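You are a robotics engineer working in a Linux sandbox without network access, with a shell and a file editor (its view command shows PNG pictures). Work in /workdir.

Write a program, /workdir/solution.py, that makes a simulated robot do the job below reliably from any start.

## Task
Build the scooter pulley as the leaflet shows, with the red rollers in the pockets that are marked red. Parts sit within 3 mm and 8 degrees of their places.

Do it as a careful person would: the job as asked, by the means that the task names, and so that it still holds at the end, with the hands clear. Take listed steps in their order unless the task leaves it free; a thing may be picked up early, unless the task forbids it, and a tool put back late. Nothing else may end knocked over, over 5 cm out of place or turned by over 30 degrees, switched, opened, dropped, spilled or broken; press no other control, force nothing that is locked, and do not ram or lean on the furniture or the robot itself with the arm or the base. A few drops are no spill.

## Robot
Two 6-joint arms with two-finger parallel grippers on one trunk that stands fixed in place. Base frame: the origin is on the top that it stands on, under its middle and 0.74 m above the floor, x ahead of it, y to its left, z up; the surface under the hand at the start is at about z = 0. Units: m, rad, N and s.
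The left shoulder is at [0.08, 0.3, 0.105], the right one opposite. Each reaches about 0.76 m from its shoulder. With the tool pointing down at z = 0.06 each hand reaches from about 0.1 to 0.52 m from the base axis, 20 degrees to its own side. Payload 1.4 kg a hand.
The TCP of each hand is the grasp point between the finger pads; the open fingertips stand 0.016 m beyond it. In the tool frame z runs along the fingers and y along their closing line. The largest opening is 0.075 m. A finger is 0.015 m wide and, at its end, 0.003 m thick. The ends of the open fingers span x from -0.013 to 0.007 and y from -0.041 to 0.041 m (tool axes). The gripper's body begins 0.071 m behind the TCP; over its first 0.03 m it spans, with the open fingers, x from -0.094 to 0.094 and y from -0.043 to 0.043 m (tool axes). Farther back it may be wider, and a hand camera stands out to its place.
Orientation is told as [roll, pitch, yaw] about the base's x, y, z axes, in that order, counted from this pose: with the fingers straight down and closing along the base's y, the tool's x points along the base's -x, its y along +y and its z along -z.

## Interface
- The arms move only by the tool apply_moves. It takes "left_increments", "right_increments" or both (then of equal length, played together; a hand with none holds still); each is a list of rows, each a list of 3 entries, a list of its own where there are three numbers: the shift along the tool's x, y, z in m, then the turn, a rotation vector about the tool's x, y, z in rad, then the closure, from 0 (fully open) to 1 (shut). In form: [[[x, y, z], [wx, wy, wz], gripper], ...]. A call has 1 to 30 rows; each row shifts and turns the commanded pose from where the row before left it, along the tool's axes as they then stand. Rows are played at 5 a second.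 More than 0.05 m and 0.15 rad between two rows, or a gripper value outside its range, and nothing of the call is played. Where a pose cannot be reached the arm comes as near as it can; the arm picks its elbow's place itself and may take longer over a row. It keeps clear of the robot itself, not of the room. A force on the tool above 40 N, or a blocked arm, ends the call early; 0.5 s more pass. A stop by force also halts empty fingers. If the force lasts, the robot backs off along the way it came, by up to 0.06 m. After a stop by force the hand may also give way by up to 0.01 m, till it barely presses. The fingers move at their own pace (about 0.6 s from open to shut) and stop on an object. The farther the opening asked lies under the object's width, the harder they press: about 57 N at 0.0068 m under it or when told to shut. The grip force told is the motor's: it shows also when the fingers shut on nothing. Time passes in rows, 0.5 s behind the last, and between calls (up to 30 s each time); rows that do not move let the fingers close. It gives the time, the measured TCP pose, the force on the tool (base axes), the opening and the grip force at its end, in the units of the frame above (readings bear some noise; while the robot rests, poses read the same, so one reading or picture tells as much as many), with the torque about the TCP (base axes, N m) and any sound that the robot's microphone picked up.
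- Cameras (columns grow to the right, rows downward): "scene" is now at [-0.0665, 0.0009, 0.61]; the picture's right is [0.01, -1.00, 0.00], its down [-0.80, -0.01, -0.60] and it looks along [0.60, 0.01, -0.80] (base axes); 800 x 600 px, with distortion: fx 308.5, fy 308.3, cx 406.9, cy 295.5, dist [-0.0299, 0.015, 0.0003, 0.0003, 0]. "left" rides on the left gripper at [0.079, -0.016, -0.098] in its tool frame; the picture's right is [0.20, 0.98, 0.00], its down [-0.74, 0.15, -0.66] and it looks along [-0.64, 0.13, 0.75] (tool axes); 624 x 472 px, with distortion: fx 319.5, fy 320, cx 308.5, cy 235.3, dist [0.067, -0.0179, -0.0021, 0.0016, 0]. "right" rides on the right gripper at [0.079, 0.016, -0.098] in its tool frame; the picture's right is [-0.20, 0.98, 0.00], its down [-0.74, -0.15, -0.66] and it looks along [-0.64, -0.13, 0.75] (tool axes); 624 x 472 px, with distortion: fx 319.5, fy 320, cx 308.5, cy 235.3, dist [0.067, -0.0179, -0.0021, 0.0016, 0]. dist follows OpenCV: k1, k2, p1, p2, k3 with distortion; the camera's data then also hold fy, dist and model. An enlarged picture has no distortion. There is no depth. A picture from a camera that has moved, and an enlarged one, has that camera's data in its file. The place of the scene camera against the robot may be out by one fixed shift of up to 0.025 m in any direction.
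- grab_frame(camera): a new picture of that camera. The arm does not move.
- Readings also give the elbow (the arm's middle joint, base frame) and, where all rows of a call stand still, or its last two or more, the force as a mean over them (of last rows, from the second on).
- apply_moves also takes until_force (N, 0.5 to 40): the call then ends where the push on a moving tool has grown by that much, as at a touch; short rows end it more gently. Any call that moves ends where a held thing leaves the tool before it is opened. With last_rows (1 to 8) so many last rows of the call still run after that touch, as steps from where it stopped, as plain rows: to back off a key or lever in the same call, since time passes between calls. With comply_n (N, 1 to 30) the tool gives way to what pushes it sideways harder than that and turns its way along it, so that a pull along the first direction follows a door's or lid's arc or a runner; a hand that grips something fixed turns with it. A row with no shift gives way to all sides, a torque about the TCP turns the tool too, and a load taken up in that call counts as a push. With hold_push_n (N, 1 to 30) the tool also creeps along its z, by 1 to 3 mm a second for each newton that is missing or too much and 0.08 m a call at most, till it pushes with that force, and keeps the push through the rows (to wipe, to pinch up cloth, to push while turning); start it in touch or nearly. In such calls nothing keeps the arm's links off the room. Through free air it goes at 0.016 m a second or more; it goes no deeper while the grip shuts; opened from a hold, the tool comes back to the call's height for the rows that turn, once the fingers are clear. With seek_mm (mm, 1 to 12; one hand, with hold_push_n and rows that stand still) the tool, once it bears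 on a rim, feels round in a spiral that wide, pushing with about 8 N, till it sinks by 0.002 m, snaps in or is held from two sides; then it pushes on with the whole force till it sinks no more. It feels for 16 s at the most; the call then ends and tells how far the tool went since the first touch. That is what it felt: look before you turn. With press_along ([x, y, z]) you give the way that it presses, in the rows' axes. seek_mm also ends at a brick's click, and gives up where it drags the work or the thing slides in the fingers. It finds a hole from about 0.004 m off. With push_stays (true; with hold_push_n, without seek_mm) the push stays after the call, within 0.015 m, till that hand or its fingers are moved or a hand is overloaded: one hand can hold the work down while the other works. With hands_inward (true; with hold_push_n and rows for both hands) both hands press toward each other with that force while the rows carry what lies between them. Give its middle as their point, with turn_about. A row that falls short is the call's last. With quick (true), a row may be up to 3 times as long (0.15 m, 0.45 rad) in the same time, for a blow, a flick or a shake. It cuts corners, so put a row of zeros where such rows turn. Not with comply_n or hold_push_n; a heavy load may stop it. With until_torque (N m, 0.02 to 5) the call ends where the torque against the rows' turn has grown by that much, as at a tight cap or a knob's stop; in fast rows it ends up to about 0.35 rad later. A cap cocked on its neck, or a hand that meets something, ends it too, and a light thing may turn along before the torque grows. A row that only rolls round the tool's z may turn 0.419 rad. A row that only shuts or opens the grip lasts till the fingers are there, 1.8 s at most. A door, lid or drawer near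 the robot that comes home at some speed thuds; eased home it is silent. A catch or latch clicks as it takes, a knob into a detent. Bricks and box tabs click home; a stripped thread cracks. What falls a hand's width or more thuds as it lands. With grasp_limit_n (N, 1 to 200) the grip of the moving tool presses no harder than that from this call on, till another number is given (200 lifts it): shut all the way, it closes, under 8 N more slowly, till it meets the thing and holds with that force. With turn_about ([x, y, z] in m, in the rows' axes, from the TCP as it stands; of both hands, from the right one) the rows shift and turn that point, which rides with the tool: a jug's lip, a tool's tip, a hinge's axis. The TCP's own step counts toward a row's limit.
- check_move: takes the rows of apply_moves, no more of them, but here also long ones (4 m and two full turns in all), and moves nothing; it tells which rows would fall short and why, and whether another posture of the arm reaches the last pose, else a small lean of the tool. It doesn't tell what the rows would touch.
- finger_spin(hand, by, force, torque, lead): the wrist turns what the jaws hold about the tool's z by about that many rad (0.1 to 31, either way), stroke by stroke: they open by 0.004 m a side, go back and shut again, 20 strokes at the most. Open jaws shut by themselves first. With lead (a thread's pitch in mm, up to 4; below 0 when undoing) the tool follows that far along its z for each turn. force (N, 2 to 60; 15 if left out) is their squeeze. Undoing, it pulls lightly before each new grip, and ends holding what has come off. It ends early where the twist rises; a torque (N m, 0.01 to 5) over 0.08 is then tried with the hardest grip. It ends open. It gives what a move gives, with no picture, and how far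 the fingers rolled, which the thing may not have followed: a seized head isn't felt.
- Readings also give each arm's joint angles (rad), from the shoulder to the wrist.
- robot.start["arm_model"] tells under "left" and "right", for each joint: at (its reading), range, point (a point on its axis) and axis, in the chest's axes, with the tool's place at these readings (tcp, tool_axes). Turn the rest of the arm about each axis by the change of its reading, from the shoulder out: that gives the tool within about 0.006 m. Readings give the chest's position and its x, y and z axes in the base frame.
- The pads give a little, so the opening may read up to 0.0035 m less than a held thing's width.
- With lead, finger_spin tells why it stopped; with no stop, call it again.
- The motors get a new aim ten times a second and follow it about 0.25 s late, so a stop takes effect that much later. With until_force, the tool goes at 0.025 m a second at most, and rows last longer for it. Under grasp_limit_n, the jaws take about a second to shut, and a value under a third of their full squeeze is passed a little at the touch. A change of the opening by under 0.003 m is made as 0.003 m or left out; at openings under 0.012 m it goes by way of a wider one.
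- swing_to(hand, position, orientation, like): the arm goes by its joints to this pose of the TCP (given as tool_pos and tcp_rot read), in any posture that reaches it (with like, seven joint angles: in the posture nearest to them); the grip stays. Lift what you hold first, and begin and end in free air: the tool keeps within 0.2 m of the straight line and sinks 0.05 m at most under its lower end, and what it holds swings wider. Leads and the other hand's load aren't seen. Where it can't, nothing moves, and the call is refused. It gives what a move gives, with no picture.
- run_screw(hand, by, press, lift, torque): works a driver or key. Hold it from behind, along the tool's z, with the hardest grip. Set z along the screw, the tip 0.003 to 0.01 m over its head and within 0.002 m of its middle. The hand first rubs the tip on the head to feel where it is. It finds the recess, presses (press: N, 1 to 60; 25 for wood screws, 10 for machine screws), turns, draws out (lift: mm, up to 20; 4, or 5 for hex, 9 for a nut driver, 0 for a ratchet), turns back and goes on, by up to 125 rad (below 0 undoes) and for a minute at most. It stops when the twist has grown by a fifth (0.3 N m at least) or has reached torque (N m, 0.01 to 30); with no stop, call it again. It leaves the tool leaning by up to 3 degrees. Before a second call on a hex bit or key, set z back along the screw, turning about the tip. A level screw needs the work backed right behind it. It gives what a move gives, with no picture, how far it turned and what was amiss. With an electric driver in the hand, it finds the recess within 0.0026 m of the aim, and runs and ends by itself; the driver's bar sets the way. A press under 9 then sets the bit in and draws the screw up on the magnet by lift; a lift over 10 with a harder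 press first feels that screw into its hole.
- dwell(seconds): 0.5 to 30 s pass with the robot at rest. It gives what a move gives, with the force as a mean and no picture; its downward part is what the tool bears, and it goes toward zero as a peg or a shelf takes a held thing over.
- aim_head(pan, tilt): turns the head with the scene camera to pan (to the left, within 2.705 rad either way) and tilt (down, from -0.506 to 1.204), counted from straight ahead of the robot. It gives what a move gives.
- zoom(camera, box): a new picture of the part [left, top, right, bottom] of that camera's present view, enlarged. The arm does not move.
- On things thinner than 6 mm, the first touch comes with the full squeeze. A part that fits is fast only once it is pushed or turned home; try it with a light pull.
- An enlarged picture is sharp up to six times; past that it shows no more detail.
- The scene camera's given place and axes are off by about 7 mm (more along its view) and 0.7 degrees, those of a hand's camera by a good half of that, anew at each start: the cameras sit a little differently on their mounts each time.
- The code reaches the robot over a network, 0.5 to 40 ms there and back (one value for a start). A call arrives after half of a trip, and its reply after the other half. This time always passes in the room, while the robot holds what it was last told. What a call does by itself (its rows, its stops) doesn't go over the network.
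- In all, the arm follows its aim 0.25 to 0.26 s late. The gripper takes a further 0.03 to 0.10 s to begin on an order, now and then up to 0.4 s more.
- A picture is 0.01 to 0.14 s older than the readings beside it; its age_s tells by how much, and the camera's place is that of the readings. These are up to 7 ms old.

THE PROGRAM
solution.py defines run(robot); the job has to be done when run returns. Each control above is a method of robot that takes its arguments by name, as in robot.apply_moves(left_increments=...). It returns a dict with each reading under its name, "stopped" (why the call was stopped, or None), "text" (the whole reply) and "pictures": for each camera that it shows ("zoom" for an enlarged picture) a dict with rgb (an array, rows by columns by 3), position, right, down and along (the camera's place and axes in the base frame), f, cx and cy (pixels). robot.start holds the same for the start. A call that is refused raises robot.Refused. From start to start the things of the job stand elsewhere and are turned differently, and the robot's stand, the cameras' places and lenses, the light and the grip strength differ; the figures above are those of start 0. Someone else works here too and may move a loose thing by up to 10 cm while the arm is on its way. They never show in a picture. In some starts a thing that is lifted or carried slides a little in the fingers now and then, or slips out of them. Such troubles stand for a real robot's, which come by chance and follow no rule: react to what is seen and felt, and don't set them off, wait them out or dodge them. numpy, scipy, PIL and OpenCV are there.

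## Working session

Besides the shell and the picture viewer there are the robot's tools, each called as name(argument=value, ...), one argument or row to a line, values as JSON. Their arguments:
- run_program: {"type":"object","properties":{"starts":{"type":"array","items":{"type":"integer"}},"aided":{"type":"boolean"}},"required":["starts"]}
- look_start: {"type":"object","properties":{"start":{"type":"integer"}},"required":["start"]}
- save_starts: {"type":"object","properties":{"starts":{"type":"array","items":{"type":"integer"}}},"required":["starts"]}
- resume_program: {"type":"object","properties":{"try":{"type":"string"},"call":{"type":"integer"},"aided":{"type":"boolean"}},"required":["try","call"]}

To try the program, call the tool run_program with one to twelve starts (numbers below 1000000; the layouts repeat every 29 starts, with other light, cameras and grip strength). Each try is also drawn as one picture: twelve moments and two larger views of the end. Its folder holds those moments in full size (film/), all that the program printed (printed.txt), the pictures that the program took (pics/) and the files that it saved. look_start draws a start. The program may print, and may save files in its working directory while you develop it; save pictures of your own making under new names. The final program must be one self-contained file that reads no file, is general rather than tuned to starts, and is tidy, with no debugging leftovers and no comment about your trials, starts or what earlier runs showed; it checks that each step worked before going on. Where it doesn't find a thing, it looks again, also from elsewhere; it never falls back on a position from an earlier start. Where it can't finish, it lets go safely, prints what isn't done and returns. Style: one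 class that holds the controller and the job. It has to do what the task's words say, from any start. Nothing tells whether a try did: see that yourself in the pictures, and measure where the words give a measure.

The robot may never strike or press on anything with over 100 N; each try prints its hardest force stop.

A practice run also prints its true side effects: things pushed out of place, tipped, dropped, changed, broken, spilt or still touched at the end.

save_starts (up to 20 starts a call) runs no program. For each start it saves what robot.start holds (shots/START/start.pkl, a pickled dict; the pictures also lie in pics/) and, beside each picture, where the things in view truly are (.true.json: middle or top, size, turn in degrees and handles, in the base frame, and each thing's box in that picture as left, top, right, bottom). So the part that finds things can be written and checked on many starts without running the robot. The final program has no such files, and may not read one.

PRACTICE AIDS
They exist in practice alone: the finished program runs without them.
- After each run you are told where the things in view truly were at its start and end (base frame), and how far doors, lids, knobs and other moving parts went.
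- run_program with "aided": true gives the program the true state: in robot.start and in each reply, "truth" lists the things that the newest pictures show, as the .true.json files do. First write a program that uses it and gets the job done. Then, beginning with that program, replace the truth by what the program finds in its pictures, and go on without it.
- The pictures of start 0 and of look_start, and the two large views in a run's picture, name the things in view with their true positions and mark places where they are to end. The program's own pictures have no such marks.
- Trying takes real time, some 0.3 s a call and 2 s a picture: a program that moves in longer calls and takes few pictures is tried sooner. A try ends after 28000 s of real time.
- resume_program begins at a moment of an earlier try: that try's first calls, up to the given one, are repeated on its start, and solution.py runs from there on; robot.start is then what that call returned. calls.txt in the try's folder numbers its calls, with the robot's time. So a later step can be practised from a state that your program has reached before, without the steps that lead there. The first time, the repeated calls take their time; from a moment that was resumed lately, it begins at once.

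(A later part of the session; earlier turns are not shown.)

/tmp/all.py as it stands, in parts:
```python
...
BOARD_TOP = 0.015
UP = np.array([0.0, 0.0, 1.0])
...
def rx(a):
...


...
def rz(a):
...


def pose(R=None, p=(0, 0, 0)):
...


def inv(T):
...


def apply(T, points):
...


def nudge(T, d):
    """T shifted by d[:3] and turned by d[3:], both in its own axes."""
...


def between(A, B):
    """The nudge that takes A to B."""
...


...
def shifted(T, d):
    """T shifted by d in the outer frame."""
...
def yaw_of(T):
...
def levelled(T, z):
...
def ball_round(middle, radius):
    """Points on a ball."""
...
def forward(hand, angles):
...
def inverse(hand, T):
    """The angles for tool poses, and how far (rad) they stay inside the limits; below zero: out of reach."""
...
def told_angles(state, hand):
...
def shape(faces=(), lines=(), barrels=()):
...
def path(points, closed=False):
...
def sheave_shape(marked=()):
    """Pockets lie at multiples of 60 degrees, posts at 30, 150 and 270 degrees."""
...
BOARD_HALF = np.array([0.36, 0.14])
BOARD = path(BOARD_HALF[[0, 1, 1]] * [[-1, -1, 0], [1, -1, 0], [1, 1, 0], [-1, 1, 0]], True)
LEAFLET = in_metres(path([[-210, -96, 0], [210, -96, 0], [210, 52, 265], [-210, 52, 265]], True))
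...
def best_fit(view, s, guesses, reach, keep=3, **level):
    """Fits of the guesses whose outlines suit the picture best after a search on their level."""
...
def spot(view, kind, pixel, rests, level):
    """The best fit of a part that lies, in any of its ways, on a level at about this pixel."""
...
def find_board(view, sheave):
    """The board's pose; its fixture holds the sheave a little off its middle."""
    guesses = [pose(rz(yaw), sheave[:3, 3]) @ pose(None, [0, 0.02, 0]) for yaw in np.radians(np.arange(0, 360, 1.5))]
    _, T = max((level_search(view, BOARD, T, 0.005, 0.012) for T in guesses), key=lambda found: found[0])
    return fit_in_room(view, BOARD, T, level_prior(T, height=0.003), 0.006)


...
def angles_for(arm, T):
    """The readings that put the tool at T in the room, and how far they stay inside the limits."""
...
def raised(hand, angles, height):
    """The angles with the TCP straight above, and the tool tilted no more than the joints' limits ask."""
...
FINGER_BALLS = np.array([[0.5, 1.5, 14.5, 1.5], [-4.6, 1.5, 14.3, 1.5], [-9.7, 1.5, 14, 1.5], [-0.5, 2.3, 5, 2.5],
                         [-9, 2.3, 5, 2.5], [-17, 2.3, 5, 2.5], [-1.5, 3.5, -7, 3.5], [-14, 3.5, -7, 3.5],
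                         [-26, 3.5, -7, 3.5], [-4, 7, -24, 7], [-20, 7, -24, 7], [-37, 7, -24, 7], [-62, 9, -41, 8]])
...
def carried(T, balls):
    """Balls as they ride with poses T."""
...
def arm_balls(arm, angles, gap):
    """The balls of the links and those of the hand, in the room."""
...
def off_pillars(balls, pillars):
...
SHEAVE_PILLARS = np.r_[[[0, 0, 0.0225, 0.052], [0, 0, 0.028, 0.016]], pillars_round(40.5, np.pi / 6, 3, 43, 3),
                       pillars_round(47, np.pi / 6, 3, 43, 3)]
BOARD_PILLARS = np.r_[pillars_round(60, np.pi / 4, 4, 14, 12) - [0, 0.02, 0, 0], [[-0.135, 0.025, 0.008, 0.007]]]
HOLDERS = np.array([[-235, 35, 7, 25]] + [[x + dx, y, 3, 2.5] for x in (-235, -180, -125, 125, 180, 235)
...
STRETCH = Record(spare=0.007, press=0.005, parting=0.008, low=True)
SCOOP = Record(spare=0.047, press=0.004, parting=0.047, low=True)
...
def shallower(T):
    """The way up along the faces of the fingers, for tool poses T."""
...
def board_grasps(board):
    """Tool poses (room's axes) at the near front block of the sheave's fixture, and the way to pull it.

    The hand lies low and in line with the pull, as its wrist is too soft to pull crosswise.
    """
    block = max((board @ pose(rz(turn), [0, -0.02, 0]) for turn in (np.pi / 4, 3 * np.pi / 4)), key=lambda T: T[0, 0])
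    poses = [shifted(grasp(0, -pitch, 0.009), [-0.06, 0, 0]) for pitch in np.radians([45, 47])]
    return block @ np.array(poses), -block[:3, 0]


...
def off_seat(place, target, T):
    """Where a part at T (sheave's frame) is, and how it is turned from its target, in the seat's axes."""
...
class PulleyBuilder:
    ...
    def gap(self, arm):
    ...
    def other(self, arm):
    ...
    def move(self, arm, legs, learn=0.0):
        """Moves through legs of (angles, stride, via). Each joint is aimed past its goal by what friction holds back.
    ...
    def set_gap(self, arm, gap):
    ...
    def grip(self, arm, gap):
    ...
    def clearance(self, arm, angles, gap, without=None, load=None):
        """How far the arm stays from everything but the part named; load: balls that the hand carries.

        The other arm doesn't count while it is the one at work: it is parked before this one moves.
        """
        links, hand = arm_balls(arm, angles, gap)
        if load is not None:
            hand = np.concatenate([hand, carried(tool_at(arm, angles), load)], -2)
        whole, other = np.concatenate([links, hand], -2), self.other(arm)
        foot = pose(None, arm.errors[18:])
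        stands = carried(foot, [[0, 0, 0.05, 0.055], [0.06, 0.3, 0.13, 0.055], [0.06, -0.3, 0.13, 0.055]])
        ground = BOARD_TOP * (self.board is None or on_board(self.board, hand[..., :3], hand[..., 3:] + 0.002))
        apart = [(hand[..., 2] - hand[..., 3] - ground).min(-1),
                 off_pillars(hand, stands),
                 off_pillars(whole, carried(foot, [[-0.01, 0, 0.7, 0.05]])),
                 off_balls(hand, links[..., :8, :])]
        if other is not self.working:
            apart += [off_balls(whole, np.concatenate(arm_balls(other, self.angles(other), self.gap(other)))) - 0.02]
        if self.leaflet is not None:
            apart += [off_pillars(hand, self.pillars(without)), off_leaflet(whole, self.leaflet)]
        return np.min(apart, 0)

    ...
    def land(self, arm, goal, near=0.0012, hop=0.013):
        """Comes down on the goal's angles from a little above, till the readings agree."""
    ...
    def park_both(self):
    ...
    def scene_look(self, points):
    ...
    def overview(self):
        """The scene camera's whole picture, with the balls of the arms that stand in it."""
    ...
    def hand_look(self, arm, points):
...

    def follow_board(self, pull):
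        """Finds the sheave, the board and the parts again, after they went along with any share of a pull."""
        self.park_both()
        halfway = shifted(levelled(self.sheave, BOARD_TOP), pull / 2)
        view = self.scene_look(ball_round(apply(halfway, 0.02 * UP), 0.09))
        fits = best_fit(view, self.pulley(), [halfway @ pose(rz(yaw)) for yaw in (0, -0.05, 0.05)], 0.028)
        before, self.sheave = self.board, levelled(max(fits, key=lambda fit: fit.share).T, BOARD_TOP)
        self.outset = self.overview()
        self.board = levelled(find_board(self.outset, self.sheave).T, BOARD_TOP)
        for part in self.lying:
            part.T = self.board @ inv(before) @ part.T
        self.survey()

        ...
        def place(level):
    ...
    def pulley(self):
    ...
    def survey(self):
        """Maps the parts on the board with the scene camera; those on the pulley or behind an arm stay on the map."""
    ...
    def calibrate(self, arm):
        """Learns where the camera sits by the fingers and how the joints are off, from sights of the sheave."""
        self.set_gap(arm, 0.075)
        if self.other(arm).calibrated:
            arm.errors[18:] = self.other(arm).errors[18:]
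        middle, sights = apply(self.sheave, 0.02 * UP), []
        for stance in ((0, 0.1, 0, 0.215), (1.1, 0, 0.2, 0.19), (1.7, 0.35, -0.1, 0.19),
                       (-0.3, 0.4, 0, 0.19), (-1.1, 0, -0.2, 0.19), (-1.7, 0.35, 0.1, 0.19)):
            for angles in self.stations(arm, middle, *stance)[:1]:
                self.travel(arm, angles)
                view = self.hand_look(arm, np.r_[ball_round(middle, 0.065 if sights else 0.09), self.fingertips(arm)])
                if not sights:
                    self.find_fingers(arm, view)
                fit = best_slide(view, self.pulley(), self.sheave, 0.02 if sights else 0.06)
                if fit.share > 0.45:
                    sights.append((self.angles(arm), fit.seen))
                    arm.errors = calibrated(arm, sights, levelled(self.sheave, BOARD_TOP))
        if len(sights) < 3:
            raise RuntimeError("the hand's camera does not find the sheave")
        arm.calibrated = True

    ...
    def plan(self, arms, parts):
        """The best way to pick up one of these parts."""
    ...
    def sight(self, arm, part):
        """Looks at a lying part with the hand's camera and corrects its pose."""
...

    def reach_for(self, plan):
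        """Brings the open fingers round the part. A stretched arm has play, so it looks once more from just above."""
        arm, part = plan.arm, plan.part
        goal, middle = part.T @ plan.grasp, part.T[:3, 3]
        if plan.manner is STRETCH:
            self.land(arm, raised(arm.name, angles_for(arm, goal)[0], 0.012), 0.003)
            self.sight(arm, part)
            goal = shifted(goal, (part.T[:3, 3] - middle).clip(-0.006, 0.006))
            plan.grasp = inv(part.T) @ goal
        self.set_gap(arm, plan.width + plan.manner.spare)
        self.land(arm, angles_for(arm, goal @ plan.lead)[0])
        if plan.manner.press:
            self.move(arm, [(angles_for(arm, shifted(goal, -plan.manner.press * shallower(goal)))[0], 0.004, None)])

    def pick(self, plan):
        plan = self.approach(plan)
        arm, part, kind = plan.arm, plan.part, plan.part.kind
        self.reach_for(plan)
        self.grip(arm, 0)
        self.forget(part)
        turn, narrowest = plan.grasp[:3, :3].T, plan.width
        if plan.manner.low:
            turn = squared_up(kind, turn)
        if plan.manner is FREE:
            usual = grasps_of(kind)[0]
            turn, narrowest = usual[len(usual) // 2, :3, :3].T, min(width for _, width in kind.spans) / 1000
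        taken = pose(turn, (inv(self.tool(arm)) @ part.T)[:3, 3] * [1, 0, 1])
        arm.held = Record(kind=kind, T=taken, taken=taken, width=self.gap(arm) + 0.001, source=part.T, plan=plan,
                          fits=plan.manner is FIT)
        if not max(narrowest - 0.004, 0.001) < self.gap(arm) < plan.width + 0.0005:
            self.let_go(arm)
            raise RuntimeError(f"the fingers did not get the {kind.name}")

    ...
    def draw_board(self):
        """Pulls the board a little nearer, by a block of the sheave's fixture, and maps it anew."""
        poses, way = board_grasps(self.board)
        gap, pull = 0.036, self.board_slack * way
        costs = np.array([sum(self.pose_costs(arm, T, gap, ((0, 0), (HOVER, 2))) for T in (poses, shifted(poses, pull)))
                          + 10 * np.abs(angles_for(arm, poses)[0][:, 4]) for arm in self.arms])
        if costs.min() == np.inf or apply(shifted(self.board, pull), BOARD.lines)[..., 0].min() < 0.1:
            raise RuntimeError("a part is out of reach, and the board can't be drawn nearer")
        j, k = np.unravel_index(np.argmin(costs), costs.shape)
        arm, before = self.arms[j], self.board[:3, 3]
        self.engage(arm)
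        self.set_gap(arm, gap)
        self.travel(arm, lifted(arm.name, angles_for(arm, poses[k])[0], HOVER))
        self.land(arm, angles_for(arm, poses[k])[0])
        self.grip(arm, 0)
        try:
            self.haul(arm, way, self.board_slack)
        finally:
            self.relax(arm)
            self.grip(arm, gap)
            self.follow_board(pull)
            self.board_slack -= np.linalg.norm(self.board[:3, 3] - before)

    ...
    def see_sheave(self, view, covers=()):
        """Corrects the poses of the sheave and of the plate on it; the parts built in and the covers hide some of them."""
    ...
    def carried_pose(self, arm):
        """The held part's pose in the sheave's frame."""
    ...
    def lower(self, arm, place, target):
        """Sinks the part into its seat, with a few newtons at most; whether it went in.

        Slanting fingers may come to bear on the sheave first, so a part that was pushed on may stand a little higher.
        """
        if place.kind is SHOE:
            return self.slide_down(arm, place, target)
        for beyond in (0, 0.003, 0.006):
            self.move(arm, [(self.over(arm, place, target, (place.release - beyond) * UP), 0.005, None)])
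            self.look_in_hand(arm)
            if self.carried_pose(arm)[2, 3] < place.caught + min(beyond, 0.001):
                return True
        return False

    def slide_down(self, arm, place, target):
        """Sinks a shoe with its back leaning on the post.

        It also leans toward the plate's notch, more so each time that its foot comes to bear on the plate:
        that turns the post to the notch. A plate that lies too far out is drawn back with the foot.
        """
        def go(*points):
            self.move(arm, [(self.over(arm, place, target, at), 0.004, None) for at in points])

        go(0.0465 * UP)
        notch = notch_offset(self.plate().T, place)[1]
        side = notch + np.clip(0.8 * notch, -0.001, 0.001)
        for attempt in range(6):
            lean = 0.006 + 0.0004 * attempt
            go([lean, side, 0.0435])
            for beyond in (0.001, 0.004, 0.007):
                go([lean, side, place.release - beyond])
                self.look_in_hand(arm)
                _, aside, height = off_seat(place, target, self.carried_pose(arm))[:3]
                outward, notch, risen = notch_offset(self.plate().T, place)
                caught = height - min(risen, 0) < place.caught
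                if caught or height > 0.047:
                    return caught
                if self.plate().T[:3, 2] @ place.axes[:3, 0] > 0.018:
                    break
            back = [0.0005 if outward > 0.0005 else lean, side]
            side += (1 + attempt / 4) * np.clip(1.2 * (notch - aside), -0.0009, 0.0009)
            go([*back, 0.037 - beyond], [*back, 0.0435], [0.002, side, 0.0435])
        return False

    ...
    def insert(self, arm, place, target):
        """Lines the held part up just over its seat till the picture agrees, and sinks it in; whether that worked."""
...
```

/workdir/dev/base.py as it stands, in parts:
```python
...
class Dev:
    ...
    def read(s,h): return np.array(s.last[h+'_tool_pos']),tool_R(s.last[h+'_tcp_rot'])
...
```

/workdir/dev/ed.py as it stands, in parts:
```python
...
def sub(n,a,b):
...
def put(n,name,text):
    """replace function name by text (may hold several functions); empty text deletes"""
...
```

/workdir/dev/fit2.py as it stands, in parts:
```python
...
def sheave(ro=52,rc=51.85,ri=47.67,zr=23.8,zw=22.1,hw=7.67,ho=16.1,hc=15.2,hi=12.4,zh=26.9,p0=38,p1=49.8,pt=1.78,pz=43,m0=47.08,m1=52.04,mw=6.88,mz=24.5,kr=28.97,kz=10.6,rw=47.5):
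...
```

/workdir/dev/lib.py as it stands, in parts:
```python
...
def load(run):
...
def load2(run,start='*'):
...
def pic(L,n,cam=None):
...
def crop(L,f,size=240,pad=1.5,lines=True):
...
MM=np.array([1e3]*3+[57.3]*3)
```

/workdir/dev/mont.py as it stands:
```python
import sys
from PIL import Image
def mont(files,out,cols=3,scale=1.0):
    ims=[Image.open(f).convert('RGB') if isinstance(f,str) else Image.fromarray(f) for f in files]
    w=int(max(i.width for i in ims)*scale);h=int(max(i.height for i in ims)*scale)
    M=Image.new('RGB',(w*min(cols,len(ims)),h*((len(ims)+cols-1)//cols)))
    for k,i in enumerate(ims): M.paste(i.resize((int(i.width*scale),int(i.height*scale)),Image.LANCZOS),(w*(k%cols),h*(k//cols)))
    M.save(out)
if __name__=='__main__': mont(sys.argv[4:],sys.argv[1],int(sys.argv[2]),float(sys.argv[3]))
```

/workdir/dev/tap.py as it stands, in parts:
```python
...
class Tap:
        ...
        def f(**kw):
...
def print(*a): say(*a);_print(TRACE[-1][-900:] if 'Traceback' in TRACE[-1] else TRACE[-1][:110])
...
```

```bash
cd /workdir && cat > /tmp/c.py <<'E'
exec(open('/workdir/dev/lib.py').read())
np.set_printoptions(precision=1,suppress=True,linewidth=200)
L,F=load2(29,56)
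sh=pose(rz(np.pi),[.507,-.019,.015])
P=carried(sh,SHEAVE_PILLARS)
arm=Record(name='left',errors=np.zeros(21))
prev=None
for n in range(336,376):
    e=L[n]
    if not e['r']: continue
    ang=told_angles(e['r'],'left');gap=e['r']['left_finger_gap']
    def cl(a):
        li,ha=arm_balls(arm,a,gap)
        B=np.concatenate([li,ha],-2)
        d=np.array([off_pillars(B[...,k:k+1,:],P) for k in range(B.shape[-2])])
        return round(d.min()*1e3,1),tuple(int(i) for i in np.unravel_index(d.argmin(),d.shape))
    rows=e['kw'].get('left_increments');c=''
    if rows:
        T=forward('left',prev);A=[]
        for r in rows:
            T=nudge(T,np.r_[r[0],r[1]]);A.append(inverse('left',T)[0])
        c=(len(rows),cl(np.array(A)))
    print(n,e['name'],c,'end',cl(ang),forward('left',ang)[:3,3]*1e3,e['r']['left_contact_force'],gap)
    prev=ang
li,ha=arm_balls(arm,ang,gap);print(li.shape,ha.shape)
E
python /tmp/c.py
```

```text
Traceback (most recent call last):
  File "/tmp/c.py", line 19, in <module>
    T=forward('left',prev);A=[]
  File "/tmp/all.py", line 137, in forward
    return link_frames(hand, angles)[-1]
           ~~~~~~~~~~~^^^^^^^^^^^^^^
  File "/tmp/all.py", line 129, in link_frames
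    step = axis_turns(axis, np.asarray(angles)[..., k])
                            ~~~~~~~~~~~~~~~~~~^^^^^^^^
IndexError: too many indices for array: array is 0-dimensional, but 1 were indexed
```

```bash
cd /workdir && sed -i 's/^prev=None/prev=told_angles(L[335]["r"],"left")/' /tmp/c.py && python /tmp/c.py
```

```text
Traceback (most recent call last):
  File "/tmp/c.py", line 7, in <module>
    prev=told_angles(L[335]["r"],"left")
  File "/tmp/all.py", line 179, in told_angles
    q = np.delete(state[hand + "_joint angles"], 2) - np.array([0, 0, 1, 1, 1, 0]) * np.pi / 2
                  ~~~~~^^^^^^^^^^^^^^^^^^^^^^^^
KeyError: 'left_joint angles'
```

```bash
cd /workdir && sed -i 's/^prev=.*/prev=told_angles(L[330]["r"],"left")/; s/if not e\[.r.\]: continue/if not e["r"] or "left_joint angles" not in e["r"]: continue/' /tmp/c.py && python /tmp/c.py
```

```text
336 apply_moves (30, (np.float64(132.1), (28, 29))) end (np.float64(135.5), (28,)) [479.1 185.7  84.1] [-1.2, 0.2, -0.3] 0.0296
337 apply_moves (15, (np.float64(35.4), (51, 7))) end (np.float64(59.0), (51,)) [740.2  50.7 106.9] [-5.8, 1.6, 0.2] 0.0296
338 swing_to  end (np.float64(60.1), (51,)) [740.3  51.4 108.1] [-1.4, 0.7, -0.8] 0.0296
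339 apply_moves (7, (np.float64(36.5), (51, 6))) end (np.float64(37.8), (51,)) [741.5  51.7  60.8] [-5.3, 1.6, -0.7] 0.0296
341 apply_moves (7, (np.float64(36.3), (51, 6))) end (np.float64(30.0), (51,)) [738.3  49.   37.4] [3.3, -0.9, -1.0] 0.0296
342 apply_moves (7, (np.float64(31.1), (51, 6))) end (np.float64(33.0), (51,)) [740.5  49.9  42.5] [3.2, -0.5, -1.2] 0.0296
344 apply_moves (14, (np.float64(29.5), (51, 13))) end (np.float64(31.3), (51,)) [738.2  53.9  38.8] [1.6, -0.1, -0.2] 0.0246
345 apply_moves (2, (np.float64(30.8), (51, 1))) end (np.float64(29.0), (51,)) [737.2  51.3  34.5] [-3.7, 1.5, 0.7] 0.0246
346 apply_moves (2, (np.float64(29.0), (51, 0))) end (np.float64(36.5), (51,)) [743.6  52.3  48. ] [0.1, 0.1, 1.5] 0.0
347 apply_moves (4, (np.float64(38.1), (51, 0))) end (np.float64(36.0), (51,)) [742.7  54.5  44.8] [1.5, -0.5, -0.5] 0.0
348 apply_moves (2, (np.float64(36.0), (51, 0))) end (np.float64(35.5), (51,)) [743.3  53.2  42.7] [3.1, -0.1, -0.5] 0.0081
349 apply_moves (4, (np.float64(36.5), (51, 0))) end (np.float64(42.5), (51,)) [743.1  56.3  60.8] [-2.3, 0.5, 0.5] 0.0081
350 apply_moves (30, (np.float64(45.1), (51, 0))) end (np.float64(473.8), (0,)) [101.7 503.  128.6] [0.5, 0.7, 0.9] 0.0081
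351 apply_moves (7, (np.float64(473.8), (0, 0))) end (np.float64(473.5), (0,)) [-37.7 511.9 130.1] [0.9, -1.7, -1.6] 0.0081
352 swing_to  end (np.float64(473.5), (0,)) [-37.7 512.4 130.1] [0.8, -1.2, 0.2] 0.0081
356 apply_moves (30, (np.float64(51.0), (51, 29))) end (np.float64(55.8), (51,)) [626.3 105.3  79.4] [-3.2, 1.2, -0.5] 0.0299
357 apply_moves (9, (np.float64(44.9), (51, 1))) end (np.float64(62.4), (51,)) [742.1  47.8 111.2] [-5.0, 2.1, -0.2] 0.0299
358 swing_to  end (np.float64(62.6), (51,)) [741.9  47.8 111.7] [-0.8, 0.3, 0.0] 0.0299
359 apply_moves (8, (np.float64(39.0), (51, 7))) end (np.float64(40.3), (51,)) [743.5  51.1  63.5] [0.1, 0.1, 1.1] 0.0299
361 apply_moves (5, (np.float64(38.8), (51, 4))) end (np.float64(34.1), (51,)) [741.3  51.3  40.8] [4.6, -1.0, -0.2] 0.0299
363 apply_moves (14, (np.float64(30.6), (51, 13))) end (np.float64(32.7), (51,)) [739.8  53.2  40.3] [-0.8, 0.2, -0.3] 0.0249
364 apply_moves (20, (np.float64(32.9), (51, 19))) end (np.float64(34.7), (51,)) [741.1  55.9  39.3] [-0.8, 0.5, 0.8] 0.0249
365 apply_moves (20, (np.float64(34.1), (51, 19))) end (np.float64(33.1), (51,)) [740.   55.7  33.7] [-3.6, 1.3, 0.2] 0.0249
366 apply_moves (21, (np.float64(33.1), (51, 20))) end (np.float64(34.6), (51,)) [741.7  54.   40.1] [0.2, 0.3, 0.9] 0.0249
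367 apply_moves (2, (np.float64(33.9), (51, 1))) end (np.float64(33.2), (51,)) [741.1  53.3  34. ] [-4.2, 0.9, -0.3] 0.0249
368 apply_moves (2, (np.float64(33.2), (51, 0))) end (np.float64(33.1), (51,)) [741.6  51.6  35.3] [-2.2, 0.8, 0.2] 0.0154
369 apply_moves (30, (np.float64(15.9), (51, 21))) end (np.float64(6.6), (41,)) [574.6 -81.3  57.3] [3.7, -2.6, 1.5] 0.0154
370 apply_moves (18, (np.float64(6.6), (41, 9))) end (np.float64(25.6), (21,)) [437.  -88.6  43.1] [-0.2, -1.1, 1.4] 0.0151
371 swing_to  end (np.float64(25.6), (21,)) [436.9 -88.5  43. ] [0.1, 0.1, 0.1] 0.0151
373 apply_moves (5, (np.float64(24.7), (24, 2))) end (np.float64(25.0), (24,)) [436.9 -89.7  37.4] [0.5, 0.7, 0.6] 0.0151
374 apply_moves (2, (np.float64(26.3), (21, 0))) end (np.float64(24.2), (24,)) [437.8 -89.2  37.8] [-0.8, 0.6, 0.0] 0.0151
375 apply_moves (2, (np.float64(22.5), (18, 0))) end (np.float64(22.5), (18,)) [437.8 -89.2  37.8] [-0.2, 0.6, 0.2] 0.0232
(13, 4) (39, 4)
```

```bash
cd /workdir && cat dev/ed.py && cat > /tmp/e.py <<'E'
import sys;sys.path.insert(0,'dev')
from ed import *
sub(60,'''        """How far the arm stays from everything but the part named; load: balls that the hand carries.

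        The other arm doesn't count while it is the one at work: it is parked before this one moves.
        """
        links, hand = arm_balls(arm, angles, gap)
        if load is not None:
''','''        """How far the arm stays from everything but the part named; load: balls that the hand carries.

        A hand that carries passes low over things, so its body is given more room.
        The other arm doesn't count while it is the one at work: it is parked before this one moves.
        """
        links, hand = arm_balls(arm, angles, gap)
        if load is not None:
            hand[..., 2 * len(FINGER_BALLS):, 3] += 0.012
''')
put(70,'reach_for','''    def reach_for(self, plan):
        """Shuts the fingers on the part; a little higher if they stop too wide, on what it lies in.

        A stretched arm has play, so it looks once more from just above.
        """
        arm, part, manner = plan.arm, plan.part, plan.manner
        goal, middle = part.T @ plan.grasp, part.T[:3, 3]
        if manner is STRETCH:
            self.land(arm, raised(arm.name, angles_for(arm, goal)[0], 0.012), 0.003)
            self.sight(arm, part)
            goal = shifted(goal, (part.T[:3, 3] - middle).clip(-0.006, 0.006))
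            plan.grasp = inv(part.T) @ goal
        self.set_gap(arm, plan.width + manner.spare)
        for higher in (0, 0.002, 0.004):
            if higher:
                self.grip(arm, plan.width + manner.spare)
            T = shifted(goal, higher * shallower(goal))
            self.land(arm, angles_for(arm, T @ plan.lead)[0])
            if manner.press:
                self.move(arm, [(angles_for(arm, shifted(T, -manner.press * shallower(T)))[0], 0.004, None)])
            self.grip(arm, 0)
            if self.gap(arm) < plan.width + 0.0005 or manner is SCOOP:
                return
''')
sub(70,'''        self.reach_for(plan)
        self.grip(arm, 0)
''','''        self.reach_for(plan)
''')
sub(70,'''        Slanting fingers may come to bear on the sheave first, so a part that was pushed on may stand a little higher.
''','''        Slanting fingers may come to bear on the sheave first, so a part that was pushed on may stand a little higher,
        unless it has gone off to the side.
''')
sub(70,'''            if self.carried_pose(arm)[2, 3] < place.caught + min(beyond, 0.001):
''','''            _, aside, height = off_seat(place, target, self.carried_pose(arm))[:3]
            if height + max(abs(aside) - 0.001, 0) < place.caught + min(beyond, 0.001):
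''')
E
python /tmp/e.py; cat > /tmp/a.py <<'E'
exec(open('/workdir/dev/lib.py').read())
np.set_printoptions(precision=1,suppress=True,linewidth=200)
L,F=load2(29,30)
for n in list(range(160,170))+list(range(176,186))+list(range(238,247)):
    e=L[n]
    if e['r'] and 'right_finger_gap' in e['r']:
        for a in ('left','right'):
            if a+'_increments' in e['kw']: print(n,a,np.array(e['r'][a+'_tool_pos'])*1e3,np.degrees(e['r'][a+'_tcp_rot']),e['r'][a+'_finger_gap'],e['r'][a+'_contact_force'])
E
python /tmp/a.py
```

```text
import glob
def F(n): return glob.glob(f'/workdir/src/{n}_*.py')[0] if isinstance(n,int) else n
def sub(n,a,b):
    f=F(n);s=open(f).read();assert s.count(a)==1,(f,s.count(a),a);open(f,'w').write(s.replace(a,b))
def span(s,name):
    import re
    m=re.search(r'^( *)def '+name+r'\(',s,re.M);ind=len(m.group(1));a=m.start()
    e=re.search(r'\n\n+(?= {0,%d}\S)'%ind,s[a:]);return a,(a+e.start()+1 if e else len(s))
def put(n,name,text):
    """replace function name by text (may hold several functions); empty text deletes"""
    f=F(n);s=open(f).read();a,b=span(s,name)
    open(f,'w').write(s[:a]+text.lstrip('\n')+s[b:] if text else s[:a]+s[b:].lstrip('\n'))
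def show(*names):
    s=''.join(open(f).read() for f in sorted(glob.glob('/workdir/src/*.py')))
    for name in names: a,b=span(s,name);print(s[a:b])
if __name__=='__main__':
    import sys;show(*sys.argv[1:])
161 right [623.7  11.8  74.3] [  3.5 -53.6  -0.4] 0.0295 [0.5, 0.4, 1.0]
163 right [620.3  13.6  44.9] [  0.3 -50.3   2.4] 0.0295 [2.9, 2.5, 1.0]
164 right [620.   12.4  44.8] [ -0.2 -50.5   2.6] 0.0295 [2.7, 1.7, 0.9]
165 right [620.4  10.   44.3] [ -0.8 -50.5   2.6] 0.0198 [-0.3, 0.8, -0.4]
166 right [620.1  10.3  44. ] [ -0.8 -50.5   2.7] 0.0198 [1.2, 2.1, 2.1]
167 right [619.9   9.9  43.8] [ -1.2 -50.5   2.9] 0.0256 [0.7, -0.6, -0.2]
168 right [620.8   9.7  73.4] [ -1.4 -50.7   3.1] 0.0256 [-4.4, -3.4, -0.9]
169 right [ 276.9 -208.6  128.7] [  0.1 -20.7  22.4] 0.0256 [0.7, -0.1, 0.4]
176 right [624.2  10.7  74. ] [  3.3 -53.7  -0.5] 0.0295 [-2.5, -1.9, 0.5]
178 right [620.7  14.   44.7] [  0.  -50.4   2.5] 0.0295 [3.3, 1.7, 1.2]
179 right [619.4  13.   44.9] [  0.1 -50.2   2.1] 0.0295 [3.2, 2.5, 0.5]
180 right [619.3  13.1  44.6] [  0.1 -50.2   2.2] 0.0295 [3.1, 2.1, 0.5]
181 right [619.3  12.   44.3] [ -0.3 -50.4   2.5] 0.0295 [-0.8, -0.3, 0.4]
182 right [619.6  10.   44.6] [ -0.6 -50.4   2.3] 0.0198 [0.3, 1.6, 1.4]
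183 right [619.2   9.8  44.1] [ -0.6 -50.5   2.4] 0.0198 [-1.6, -1.7, -0.2]
184 right [619.1   9.5  44. ] [ -0.8 -50.5   2.4] 0.0256 [0.1, -0.7, -0.2]
185 right [620.1   9.4  75.4] [ -0.5 -51.    2.2] 0.0256 [-2.7, -1.2, 0.1]
239 right [623.9  10.2  74.9] [  3.4 -53.7  -0.6] 0.0295 [-0.3, -0.2, 0.2]
241 right [619.3  12.1  44.9] [ -0.1 -50.4   2.5] 0.0295 [3.6, 3.0, 0.4]
242 right [620.8  12.6  45. ] [  0.2 -50.4   2.1] 0.0295 [2.2, 1.1, 0.7]
243 right [620.   10.9  45. ] [ -0.3 -50.2   2.4] 0.0295 [1.7, 0.7, 0.9]
244 right [620.1  11.6  47. ] [  0.  -50.4   2.4] 0.0295 [4.3, 3.9, -0.1]
245 right [620.6  11.   47.2] [  0.1 -50.4   2.2] 0.0162 [1.6, 2.3, -0.3]
246 right [416.6 -24.2  60.1] [ -2.2 -45.5  49.4] 0.0162 [0.5, 1.9, 0.0]
```

```bash
cd /workdir && cat > /tmp/e.py <<'E'
import sys;sys.path.insert(0,'dev')
from ed import *
sub(70,'(0, 0.002, 0.004):\n            if higher','(0, 0.0025, 0.005):\n            if higher')
sub(70,'''        self.land(arm, angles_for(arm, poses[k])[0])
        self.grip(arm, 0)
''','''        self.see_sheave(self.hand_look(arm, ball_round(apply(self.sheave, 0.02 * UP), 0.065)))
        self.land(arm, angles_for(arm, shifted(poses[k], self.sheave[:3, 3] - apply(self.board, FIXTURE)))[0])
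        self.grip(arm, 0)
''')
sub(25,'''BOARD = path(''','''FIXTURE = np.array([0, -0.02, 0])  # where on the board the sheave is held
BOARD = path(''')
sub(40,'''    """The board's pose; its fixture holds the sheave a little off its middle."""
    guesses = [pose(rz(yaw), sheave[:3, 3]) @ pose(None, [0, 0.02, 0]) for''','''    """The pose of the board under the sheave."""
    guesses = [pose(rz(yaw), sheave[:3, 3]) @ pose(None, -FIXTURE) for''')
sub(50,"14, 12) - [0, 0.02, 0, 0], ","14, 12) + [*FIXTURE, 0], ")
sub(55,"pose(rz(turn), [0, -0.02, 0])","pose(rz(turn), FIXTURE)")
put(60,'follow_board','''    def map_sheave(self, spot):
        """Finds the sheave near a spot with the scene camera, so that it agrees with the rest of the map."""
        guesses = [pose(rz(yaw_of(self.sheave) + yaw), np.r_[spot[:2], BOARD_TOP]) for yaw in (0, -0.05, 0.05)]
        fits = best_fit(self.scene_look(ball_round(spot + 0.02 * UP, 0.09)), self.pulley(), guesses, 0.028)
        best = max(fits, key=lambda fit: fit.share)
        self.sheave = levelled(best.T if best.share > 0.4 else guesses[0], BOARD_TOP)

    def follow_board(self, pull):
        """Finds the sheave, the board and the parts again, after they went along with any share of a pull."""
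        self.park_both()
        self.map_sheave(apply(self.board, FIXTURE) + pull / 2)
        self.outset = self.overview()
        before, self.board = self.board, levelled(find_board(self.outset, self.sheave).T, BOARD_TOP)
        for part in self.lying:
            part.T = self.board @ inv(before) @ part.T
        self.survey()
''')
sub(60,'''            arm.errors[18:] = self.other(arm).errors[18:]
''','''            arm.errors[18:] = self.other(arm).errors[18:]
            self.map_sheave(apply(self.board, FIXTURE))
''')
E
python /tmp/e.py; cat > /tmp/a.py <<'E'
exec(open('/workdir/dev/lib.py').read())
np.set_printoptions(precision=1,suppress=True,linewidth=200)
L,F=load2(29,56)
v=pic(L,331);
for z in (0.015,):
    guesses=[pose(rz(np.pi+y),[.507,-.019,z]) for y in (0,-.05,.05)]
    fits=best_fit(v,sheave_shape((0,2,4)),guesses,.028,height=.03)
    print([(f.share,f.T[:3,3]*1e3) for f in fits])
E
python /tmp/a.py
```

```text
[(0.7095061064902398, array([481.3, -20. ,  21.5])), (0.7097492641284606, array([481.3, -20. ,  21.5])), (0.7092396525596603, array([481.3, -20. ,  21.5]))]
```

```bash
cd /workdir && ls runs/*/log2.pkl | tr '\n' ' '; df -h /workdir | tail -1; grep -c SLID runs/02[3-9]*/trace.txt | tr '\n' ' '
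```

```text
runs/008_start0/log2.pkl runs/008_start18/log2.pkl runs/008_start9/log2.pkl runs/009_start0/log2.pkl runs/010_start0/log2.pkl runs/011_start0/log2.pkl runs/012_start0/log2.pkl runs/013_start0/log2.pkl runs/014_start0/log2.pkl runs/014_start2/log2.pkl runs/014_start3/log2.pkl runs/015_start0/log2.pkl runs/015_start2/log2.pkl runs/015_start3/log2.pkl runs/016_start2/log2.pkl runs/017_start0/log2.pkl runs/017_start2/log2.pkl runs/017_start3/log2.pkl runs/018_start16/log2.pkl runs/018_start3/log2.pkl runs/018_start4/log2.pkl runs/018_start5/log2.pkl runs/018_start6/log2.pkl runs/018_start9/log2.pkl runs/019_start10/log2.pkl runs/019_start11/log2.pkl runs/019_start12/log2.pkl runs/019_start13/log2.pkl runs/019_start14/log2.pkl runs/019_start15/log2.pkl runs/019_start17/log2.pkl runs/019_start18/log2.pkl runs/019_start5/log2.pkl runs/019_start6/log2.pkl runs/019_start7/log2.pkl runs/019_start8/log2.pkl runs/020_start0/log2.pkl runs/020_start16/log2.pkl runs/020_start19/log2.pkl runs/020_start2/log2.pkl runs/020_start4/log2.pkl runs/020_start7/log2.pkl runs/021_start0/log2.pkl runs/021_start2/log2.pkl runs/021_start4/log2.pkl runs/021_start7/log2.pkl runs/022_start11/log2.pkl runs/022_start13/log2.pkl runs/022_start15/log2.pkl runs/022_start16/log2.pkl runs/022_start19/log2.pkl runs/022_start2/log2.pkl runs/023_start13/log2.pkl runs/023_start19/log2.pkl runs/023_start3/log2.pkl runs/023_start9/log2.pkl runs/024_start20/log2.pkl runs/024_start21/log2.pkl runs/024_start22/log2.pkl runs/024_start23/log2.pkl runs/024_start24/log2.pkl runs/024_start25/log2.pkl runs/024_start26/log2.pkl runs/024_start27/log2.pkl runs/024_start28/log2.pkl runs/026_start1/log2.pkl runs/026_start27/log2.pkl runs/027_start1/log2.pkl runs/027_start25/log2.pkl runs/027_start27/log2.pkl runs/027_start56/log2.pkl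 runs/028_start1/log2.pkl runs/028_start25/log2.pkl runs/028_start27/log2.pkl runs/028_start30/log2.pkl runs/028_start54/log2.pkl runs/028_start56/log2.pkl runs/029_start1/log2.pkl runs/029_start25/log2.pkl runs/029_start27/log2.pkl runs/029_start30/log2.pkl runs/029_start56/log2.pkl /dev/vda        252G  6.4G   75G   8% /
runs/023_start13/trace.txt:0 runs/023_start19/trace.txt:3 runs/023_start3/trace.txt:0 runs/023_start9/trace.txt:0 runs/024_start20/trace.txt:0 runs/024_start21/trace.txt:1 runs/024_start22/trace.txt:1 runs/024_start23/trace.txt:8 runs/024_start24/trace.txt:22 runs/024_start25/trace.txt:0 runs/024_start26/trace.txt:0 runs/024_start27/trace.txt:0 runs/024_start28/trace.txt:40 runs/026_start1/trace.txt:0 runs/026_start27/trace.txt:0 runs/027_start1/trace.txt:0 runs/027_start25/trace.txt:0 runs/027_start27/trace.txt:0 runs/027_start56/trace.txt:0 runs/028_start1/trace.txt:46 runs/028_start25/trace.txt:2 runs/028_start27/trace.txt:0 runs/028_start30/trace.txt:9 runs/028_start54/trace.txt:4 runs/028_start56/trace.txt:0 runs/029_start1/trace.txt:54 runs/029_start25/trace.txt:0 runs/029_start27/trace.txt:2 runs/029_start30/trace.txt:0 runs/029_start56/trace.txt:0 
```

```bash
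cd /workdir && cat > dev/t_load.py <<'E'
# held-shoe pitch: quality and share as a function of pitch, against the true tilt
exec(open('/workdir/dev/lib.py').read())
np.set_printoptions(precision=2,suppress=True,linewidth=200)
flat=pose(rx(np.pi/2))
out=[]
for path in sorted(glob.glob('/workdir/runs/02[3489]_*/log2.pkl')):
    L,F=pickle.load(open(path,'rb'));name=path.split('/')[-2]
    for f in F:
        if f['tag']=='load' and f['name']=='guide shoe':
            rs=[g for g in F if g['tag']=='rate' and g['call']==f['call'] and g['name']=='guide shoe']
            if len(rs)<2: continue
            eye=inv(flat)@rs[0]['camera']
            kept=rs[0];best=max(rs[1:],key=lambda g:g['q'])
            d=between(kept['seen'],best['seen'])*MM
            ch=not np.allclose(kept['seen'],f['seen'])
            if ch: print(name,f['call'],'kept q%.2f s%.2f'%(kept['q'],kept['share']),'best q%.2f s%.2f'%(best['q'],best['share']),d)
            out.append(dict(name=name,call=f['call'],pic=list(L[f['call']]['r']['pictures'].values())[0],truth=L[f['call']]['r'].get('truth'),eye=eye,kept=kept['seen'],chosen=f['seen'],screens=f['screens'],changed=ch,
               room=[g for g in F if g['tag']=='see' and g['call']==f['call']][:1]))
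pickle.dump(out,open('/tmp/shoes.pkl','wb'));print(len(out))
E
python dev/t_load.py
```

```text
023_start19 328 kept q0.44 s0.64 best q0.81 s0.77 [  2.45   0.41   2.81  -0.32 -20.49   0.51]
024_start21 259 kept q0.18 s0.36 best q0.72 s0.69 [-3.18  0.42  4.07 -0.48 -0.4   0.05]
024_start22 234 kept q0.48 s0.56 best q0.71 s0.79 [-3.66  0.56 -2.68  0.12 21.33  0.41]
024_start22 250 kept q0.24 s0.24 best q0.48 s0.33 [  1.09  -0.1    4.14   0.19 -18.07   0.02]
024_start22 292 kept q0.69 s0.80 best q0.76 s0.80 [-0.08  0.01 -0.01  0.02  0.34 -0.03]
024_start24 232 kept q0.46 s0.49 best q0.87 s0.79 [ -0.38   0.07   3.5    1.73 -17.26  -0.14]
024_start28 241 kept q0.74 s0.80 best q0.85 s0.82 [ 1.63  0.34 -2.31 -0.07 -2.9  -0.23]
024_start28 287 kept q0.59 s0.68 best q0.79 s0.76 [-2.48 -0.15 -1.2   0.06 17.38 -0.29]
024_start28 422 kept q0.44 s0.55 best q0.82 s0.73 [ -1.71  -0.08  -0.29  -0.26 -18.05  -0.11]
028_start1 426 kept q0.75 s0.75 best q0.84 s0.82 [-0.88  0.07  0.57  0.16  8.72  0.1 ]
028_start1 506 kept q0.72 s0.69 best q0.79 s0.76 [-2.05  0.24 -0.83  0.06 14.63  0.18]
028_start1 668 kept q0.60 s0.62 best q0.67 s0.70 [-0.31 -0.54 -0.3   0.74 -0.88 -0.33]
028_start30 416 kept q0.67 s0.75 best q0.80 s0.82 [-0.99 -0.02  0.18 -0.06  8.65  0.03]
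028_start30 474 kept q0.71 s0.67 best q0.86 s0.81 [ 1.55 -0.34  2.69  0.08 -5.4   0.32]
028_start54 399 kept q0.28 s0.67 best q0.85 s0.84 [-4.18 -0.06 -2.28  0.1   7.02 -0.16]
029_start1 556 kept q0.67 s0.73 best q0.81 s0.80 [-1.41  0.22 -0.86  0.06 10.47  0.04]
481
```

```bash
cd /workdir && cat > /tmp/a.py <<'E'
exec(open('/workdir/dev/lib.py').read())
np.set_printoptions(precision=1,suppress=True,linewidth=200)
O=pickle.load(open('/tmp/shoes.pkl','rb'))
tilt=lambda T:np.degrees(np.arccos(np.clip(T[2,2],-1,1)))
shown=0
for o in O:
    if not o['truth'] or not o['room']: continue
    cam=o['room'][0]['camera'];sh=cam@o['room'][0]['seen']
    ts=[t for t in o['truth'] if 'sheave' in t['name']][0]
    p=(cam@o['chosen'])[:3,3]-sh[:3,3]
    t=min([t for t in o['truth'] if 'shoe' in t['name']],key=lambda t:np.linalg.norm((np.array(t['centre'])-ts['centre'])[:2]-p[:2]))
    if not shown: print(t);shown=1
    a,b=tilt(inv(sh)@cam@o['kept']),tilt(inv(sh)@cam@o['chosen'])
    if o['changed'] or abs(b-t.get('tilt',0))>5: print(o['name'],o['call'],'CH'*o['changed'],'true',t.get('tilt'),'kept %.1f chosen %.1f'%(a,b))
E
python /tmp/a.py | head -90
```

```text
{'name': 'guide shoe', 'centre': [0.416, 0.116, 0.082], 'size': [0.013, 0.016, 0.015], 'yaw': -111.0, 'tilt': 1, 'foot_top_z': [0.074, 0.089]}
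023_start19 328 CH true 5 kept 16.3 chosen 4.3
028_start1 426 CH true 1 kept 1.2 chosen 7.6
028_start1 438  true 2 kept 8.7 chosen 8.7
028_start1 444  true 2 kept 8.4 chosen 8.4
028_start1 450  true 1 kept 8.9 chosen 8.9
028_start1 456  true 2 kept 8.6 chosen 8.6
028_start1 464  true 2 kept 11.8 chosen 11.8
028_start1 471  true 1 kept 13.1 chosen 13.1
028_start1 481  true 1 kept 10.3 chosen 10.3
028_start1 487  true 2 kept 8.6 chosen 8.6
028_start1 493  true 2 kept 8.5 chosen 8.5
028_start1 502  true 2 kept 13.0 chosen 13.0
028_start1 504  true 15 kept 1.1 chosen 1.1
028_start1 506 CH true 14 kept 13.2 chosen 1.5
028_start1 510  true 16 kept 1.1 chosen 1.1
028_start1 512  true 15 kept 0.8 chosen 0.8
028_start1 514  true 15 kept 1.1 chosen 1.1
028_start1 518  true 14 kept 1.7 chosen 1.7
028_start1 520  true 15 kept 0.4 chosen 0.4
028_start1 522  true 15 kept 0.5 chosen 0.5
028_start1 526  true 14 kept 1.0 chosen 1.0
028_start1 528  true 15 kept 0.8 chosen 0.8
028_start1 530  true 15 kept 1.0 chosen 1.0
028_start1 534  true 14 kept 1.9 chosen 1.9
028_start1 536  true 15 kept 0.5 chosen 0.5
028_start1 538  true 15 kept 1.1 chosen 1.1
028_start1 542  true 14 kept 1.9 chosen 1.9
028_start1 546  true 15 kept 1.0 chosen 1.0
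028_start1 548  true 15 kept 1.7 chosen 1.7
028_start1 550  true 15 kept 0.9 chosen 0.9
028_start1 554  true 14 kept 0.9 chosen 0.9
028_start1 558  true 13 kept 1.8 chosen 1.8
028_start1 562  true 15 kept 1.0 chosen 1.0
028_start1 668 CH true 1 kept 1.2 chosen 0.4
028_start30 416 CH true 1 kept 0.1 chosen 8.6
028_start30 424  true 2 kept 11.7 chosen 11.7
028_start30 474 CH true 3 kept 4.3 chosen 1.5
028_start54 399 CH true 1 kept 0.8 chosen 7.6
029_start1 556 CH true 1 kept 0.3 chosen 10.2
029_start1 559  true 10 kept 0.5 chosen 0.5
029_start1 563  true 10 kept 1.2 chosen 1.2
029_start1 565  true 10 kept 1.2 chosen 1.2
029_start1 567  true 10 kept 1.3 chosen 1.3
029_start1 571  true 9 kept 0.4 chosen 0.4
029_start1 573  true 9 kept 0.2 chosen 0.2
029_start1 575  true 9 kept 0.3 chosen 0.3
029_start1 579  true 8 kept 0.9 chosen 0.9
029_start1 581  true 8 kept 0.8 chosen 0.8
029_start1 583  true 9 kept 0.5 chosen 0.5
029_start1 587  true 9 kept 0.4 chosen 0.4
029_start1 589  true 9 kept 0.8 chosen 0.8
029_start1 591  true 9 kept 1.0 chosen 1.0
029_start1 595  true 9 kept 0.1 chosen 0.1
029_start1 597  true 9 kept 0.2 chosen 0.2
029_start1 599  true 9 kept 0.3 chosen 0.3
029_start1 603  true 8 kept 0.2 chosen 0.2
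029_start1 605  true 8 kept 0.3 chosen 0.3
029_start1 607  true 9 kept 1.0 chosen 1.0
029_start1 612  true 9 kept 0.9 chosen 0.9
029_start1 616  true 9 kept 0.4 chosen 0.4
029_start1 618  true 9 kept 0.2 chosen 0.2
029_start1 620  true 9 kept 0.7 chosen 0.7
029_start1 624  true 8 kept 1.0 chosen 1.0
029_start1 626  true 8 kept 0.6 chosen 0.6
029_start1 628  true 9 kept 0.3 chosen 0.3
029_start1 632  true 8 kept 1.2 chosen 1.2
029_start1 634  true 8 kept 1.0 chosen 1.0
029_start1 636  true 8 kept 0.6 chosen 0.6
029_start1 640  true 8 kept 1.0 chosen 1.0
029_start1 642  true 8 kept 0.8 chosen 0.8
029_start1 644  true 8 kept 0.7 chosen 0.7
029_start1 648  true 8 kept 0.4 chosen 0.4
029_start1 650  true 8 kept 0.3 chosen 0.3
029_start1 652  true 8 kept 0.2 chosen 0.2
029_start1 656  true 8 kept 0.2 chosen 0.2
029_start1 658  true 9 kept 0.4 chosen 0.4
029_start1 660  true 9 kept 0.4 chosen 0.4
029_start1 666  true 8 kept 0.4 chosen 0.4
029_start1 670  true 10 kept 1.0 chosen 1.0
```

```bash
cd /workdir && cat > /tmp/a.py <<'E'
exec(open('/workdir/dev/lib.py').read())
O=pickle.load(open('/tmp/shoes.pkl','rb'))
rows=[]
for o in O:
    if (o['name'],o['call']) in [('028_start1',426),('028_start1',506),('028_start30',416),('028_start54',399),('029_start1',556),('023_start19',328)]:
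        L={o['call']:dict(r=dict(pictures={'zoom':o['pic']}))}
        f=lambda k:dict(call=o['call'],camera=np.eye(4),screens=o['screens'],name='guide shoe',seen=o[k],tag=k)
        rows.append(np.vstack([crop(L,f('kept'),250,1.3,False),crop(L,f('kept'),250,1.3),crop(L,f('chosen'),250,1.3)]))
cv2.imwrite('/tmp/m.png',np.hstack(rows)[...,::-1])
E
python /tmp/a.py
```

```text
(no output)
```

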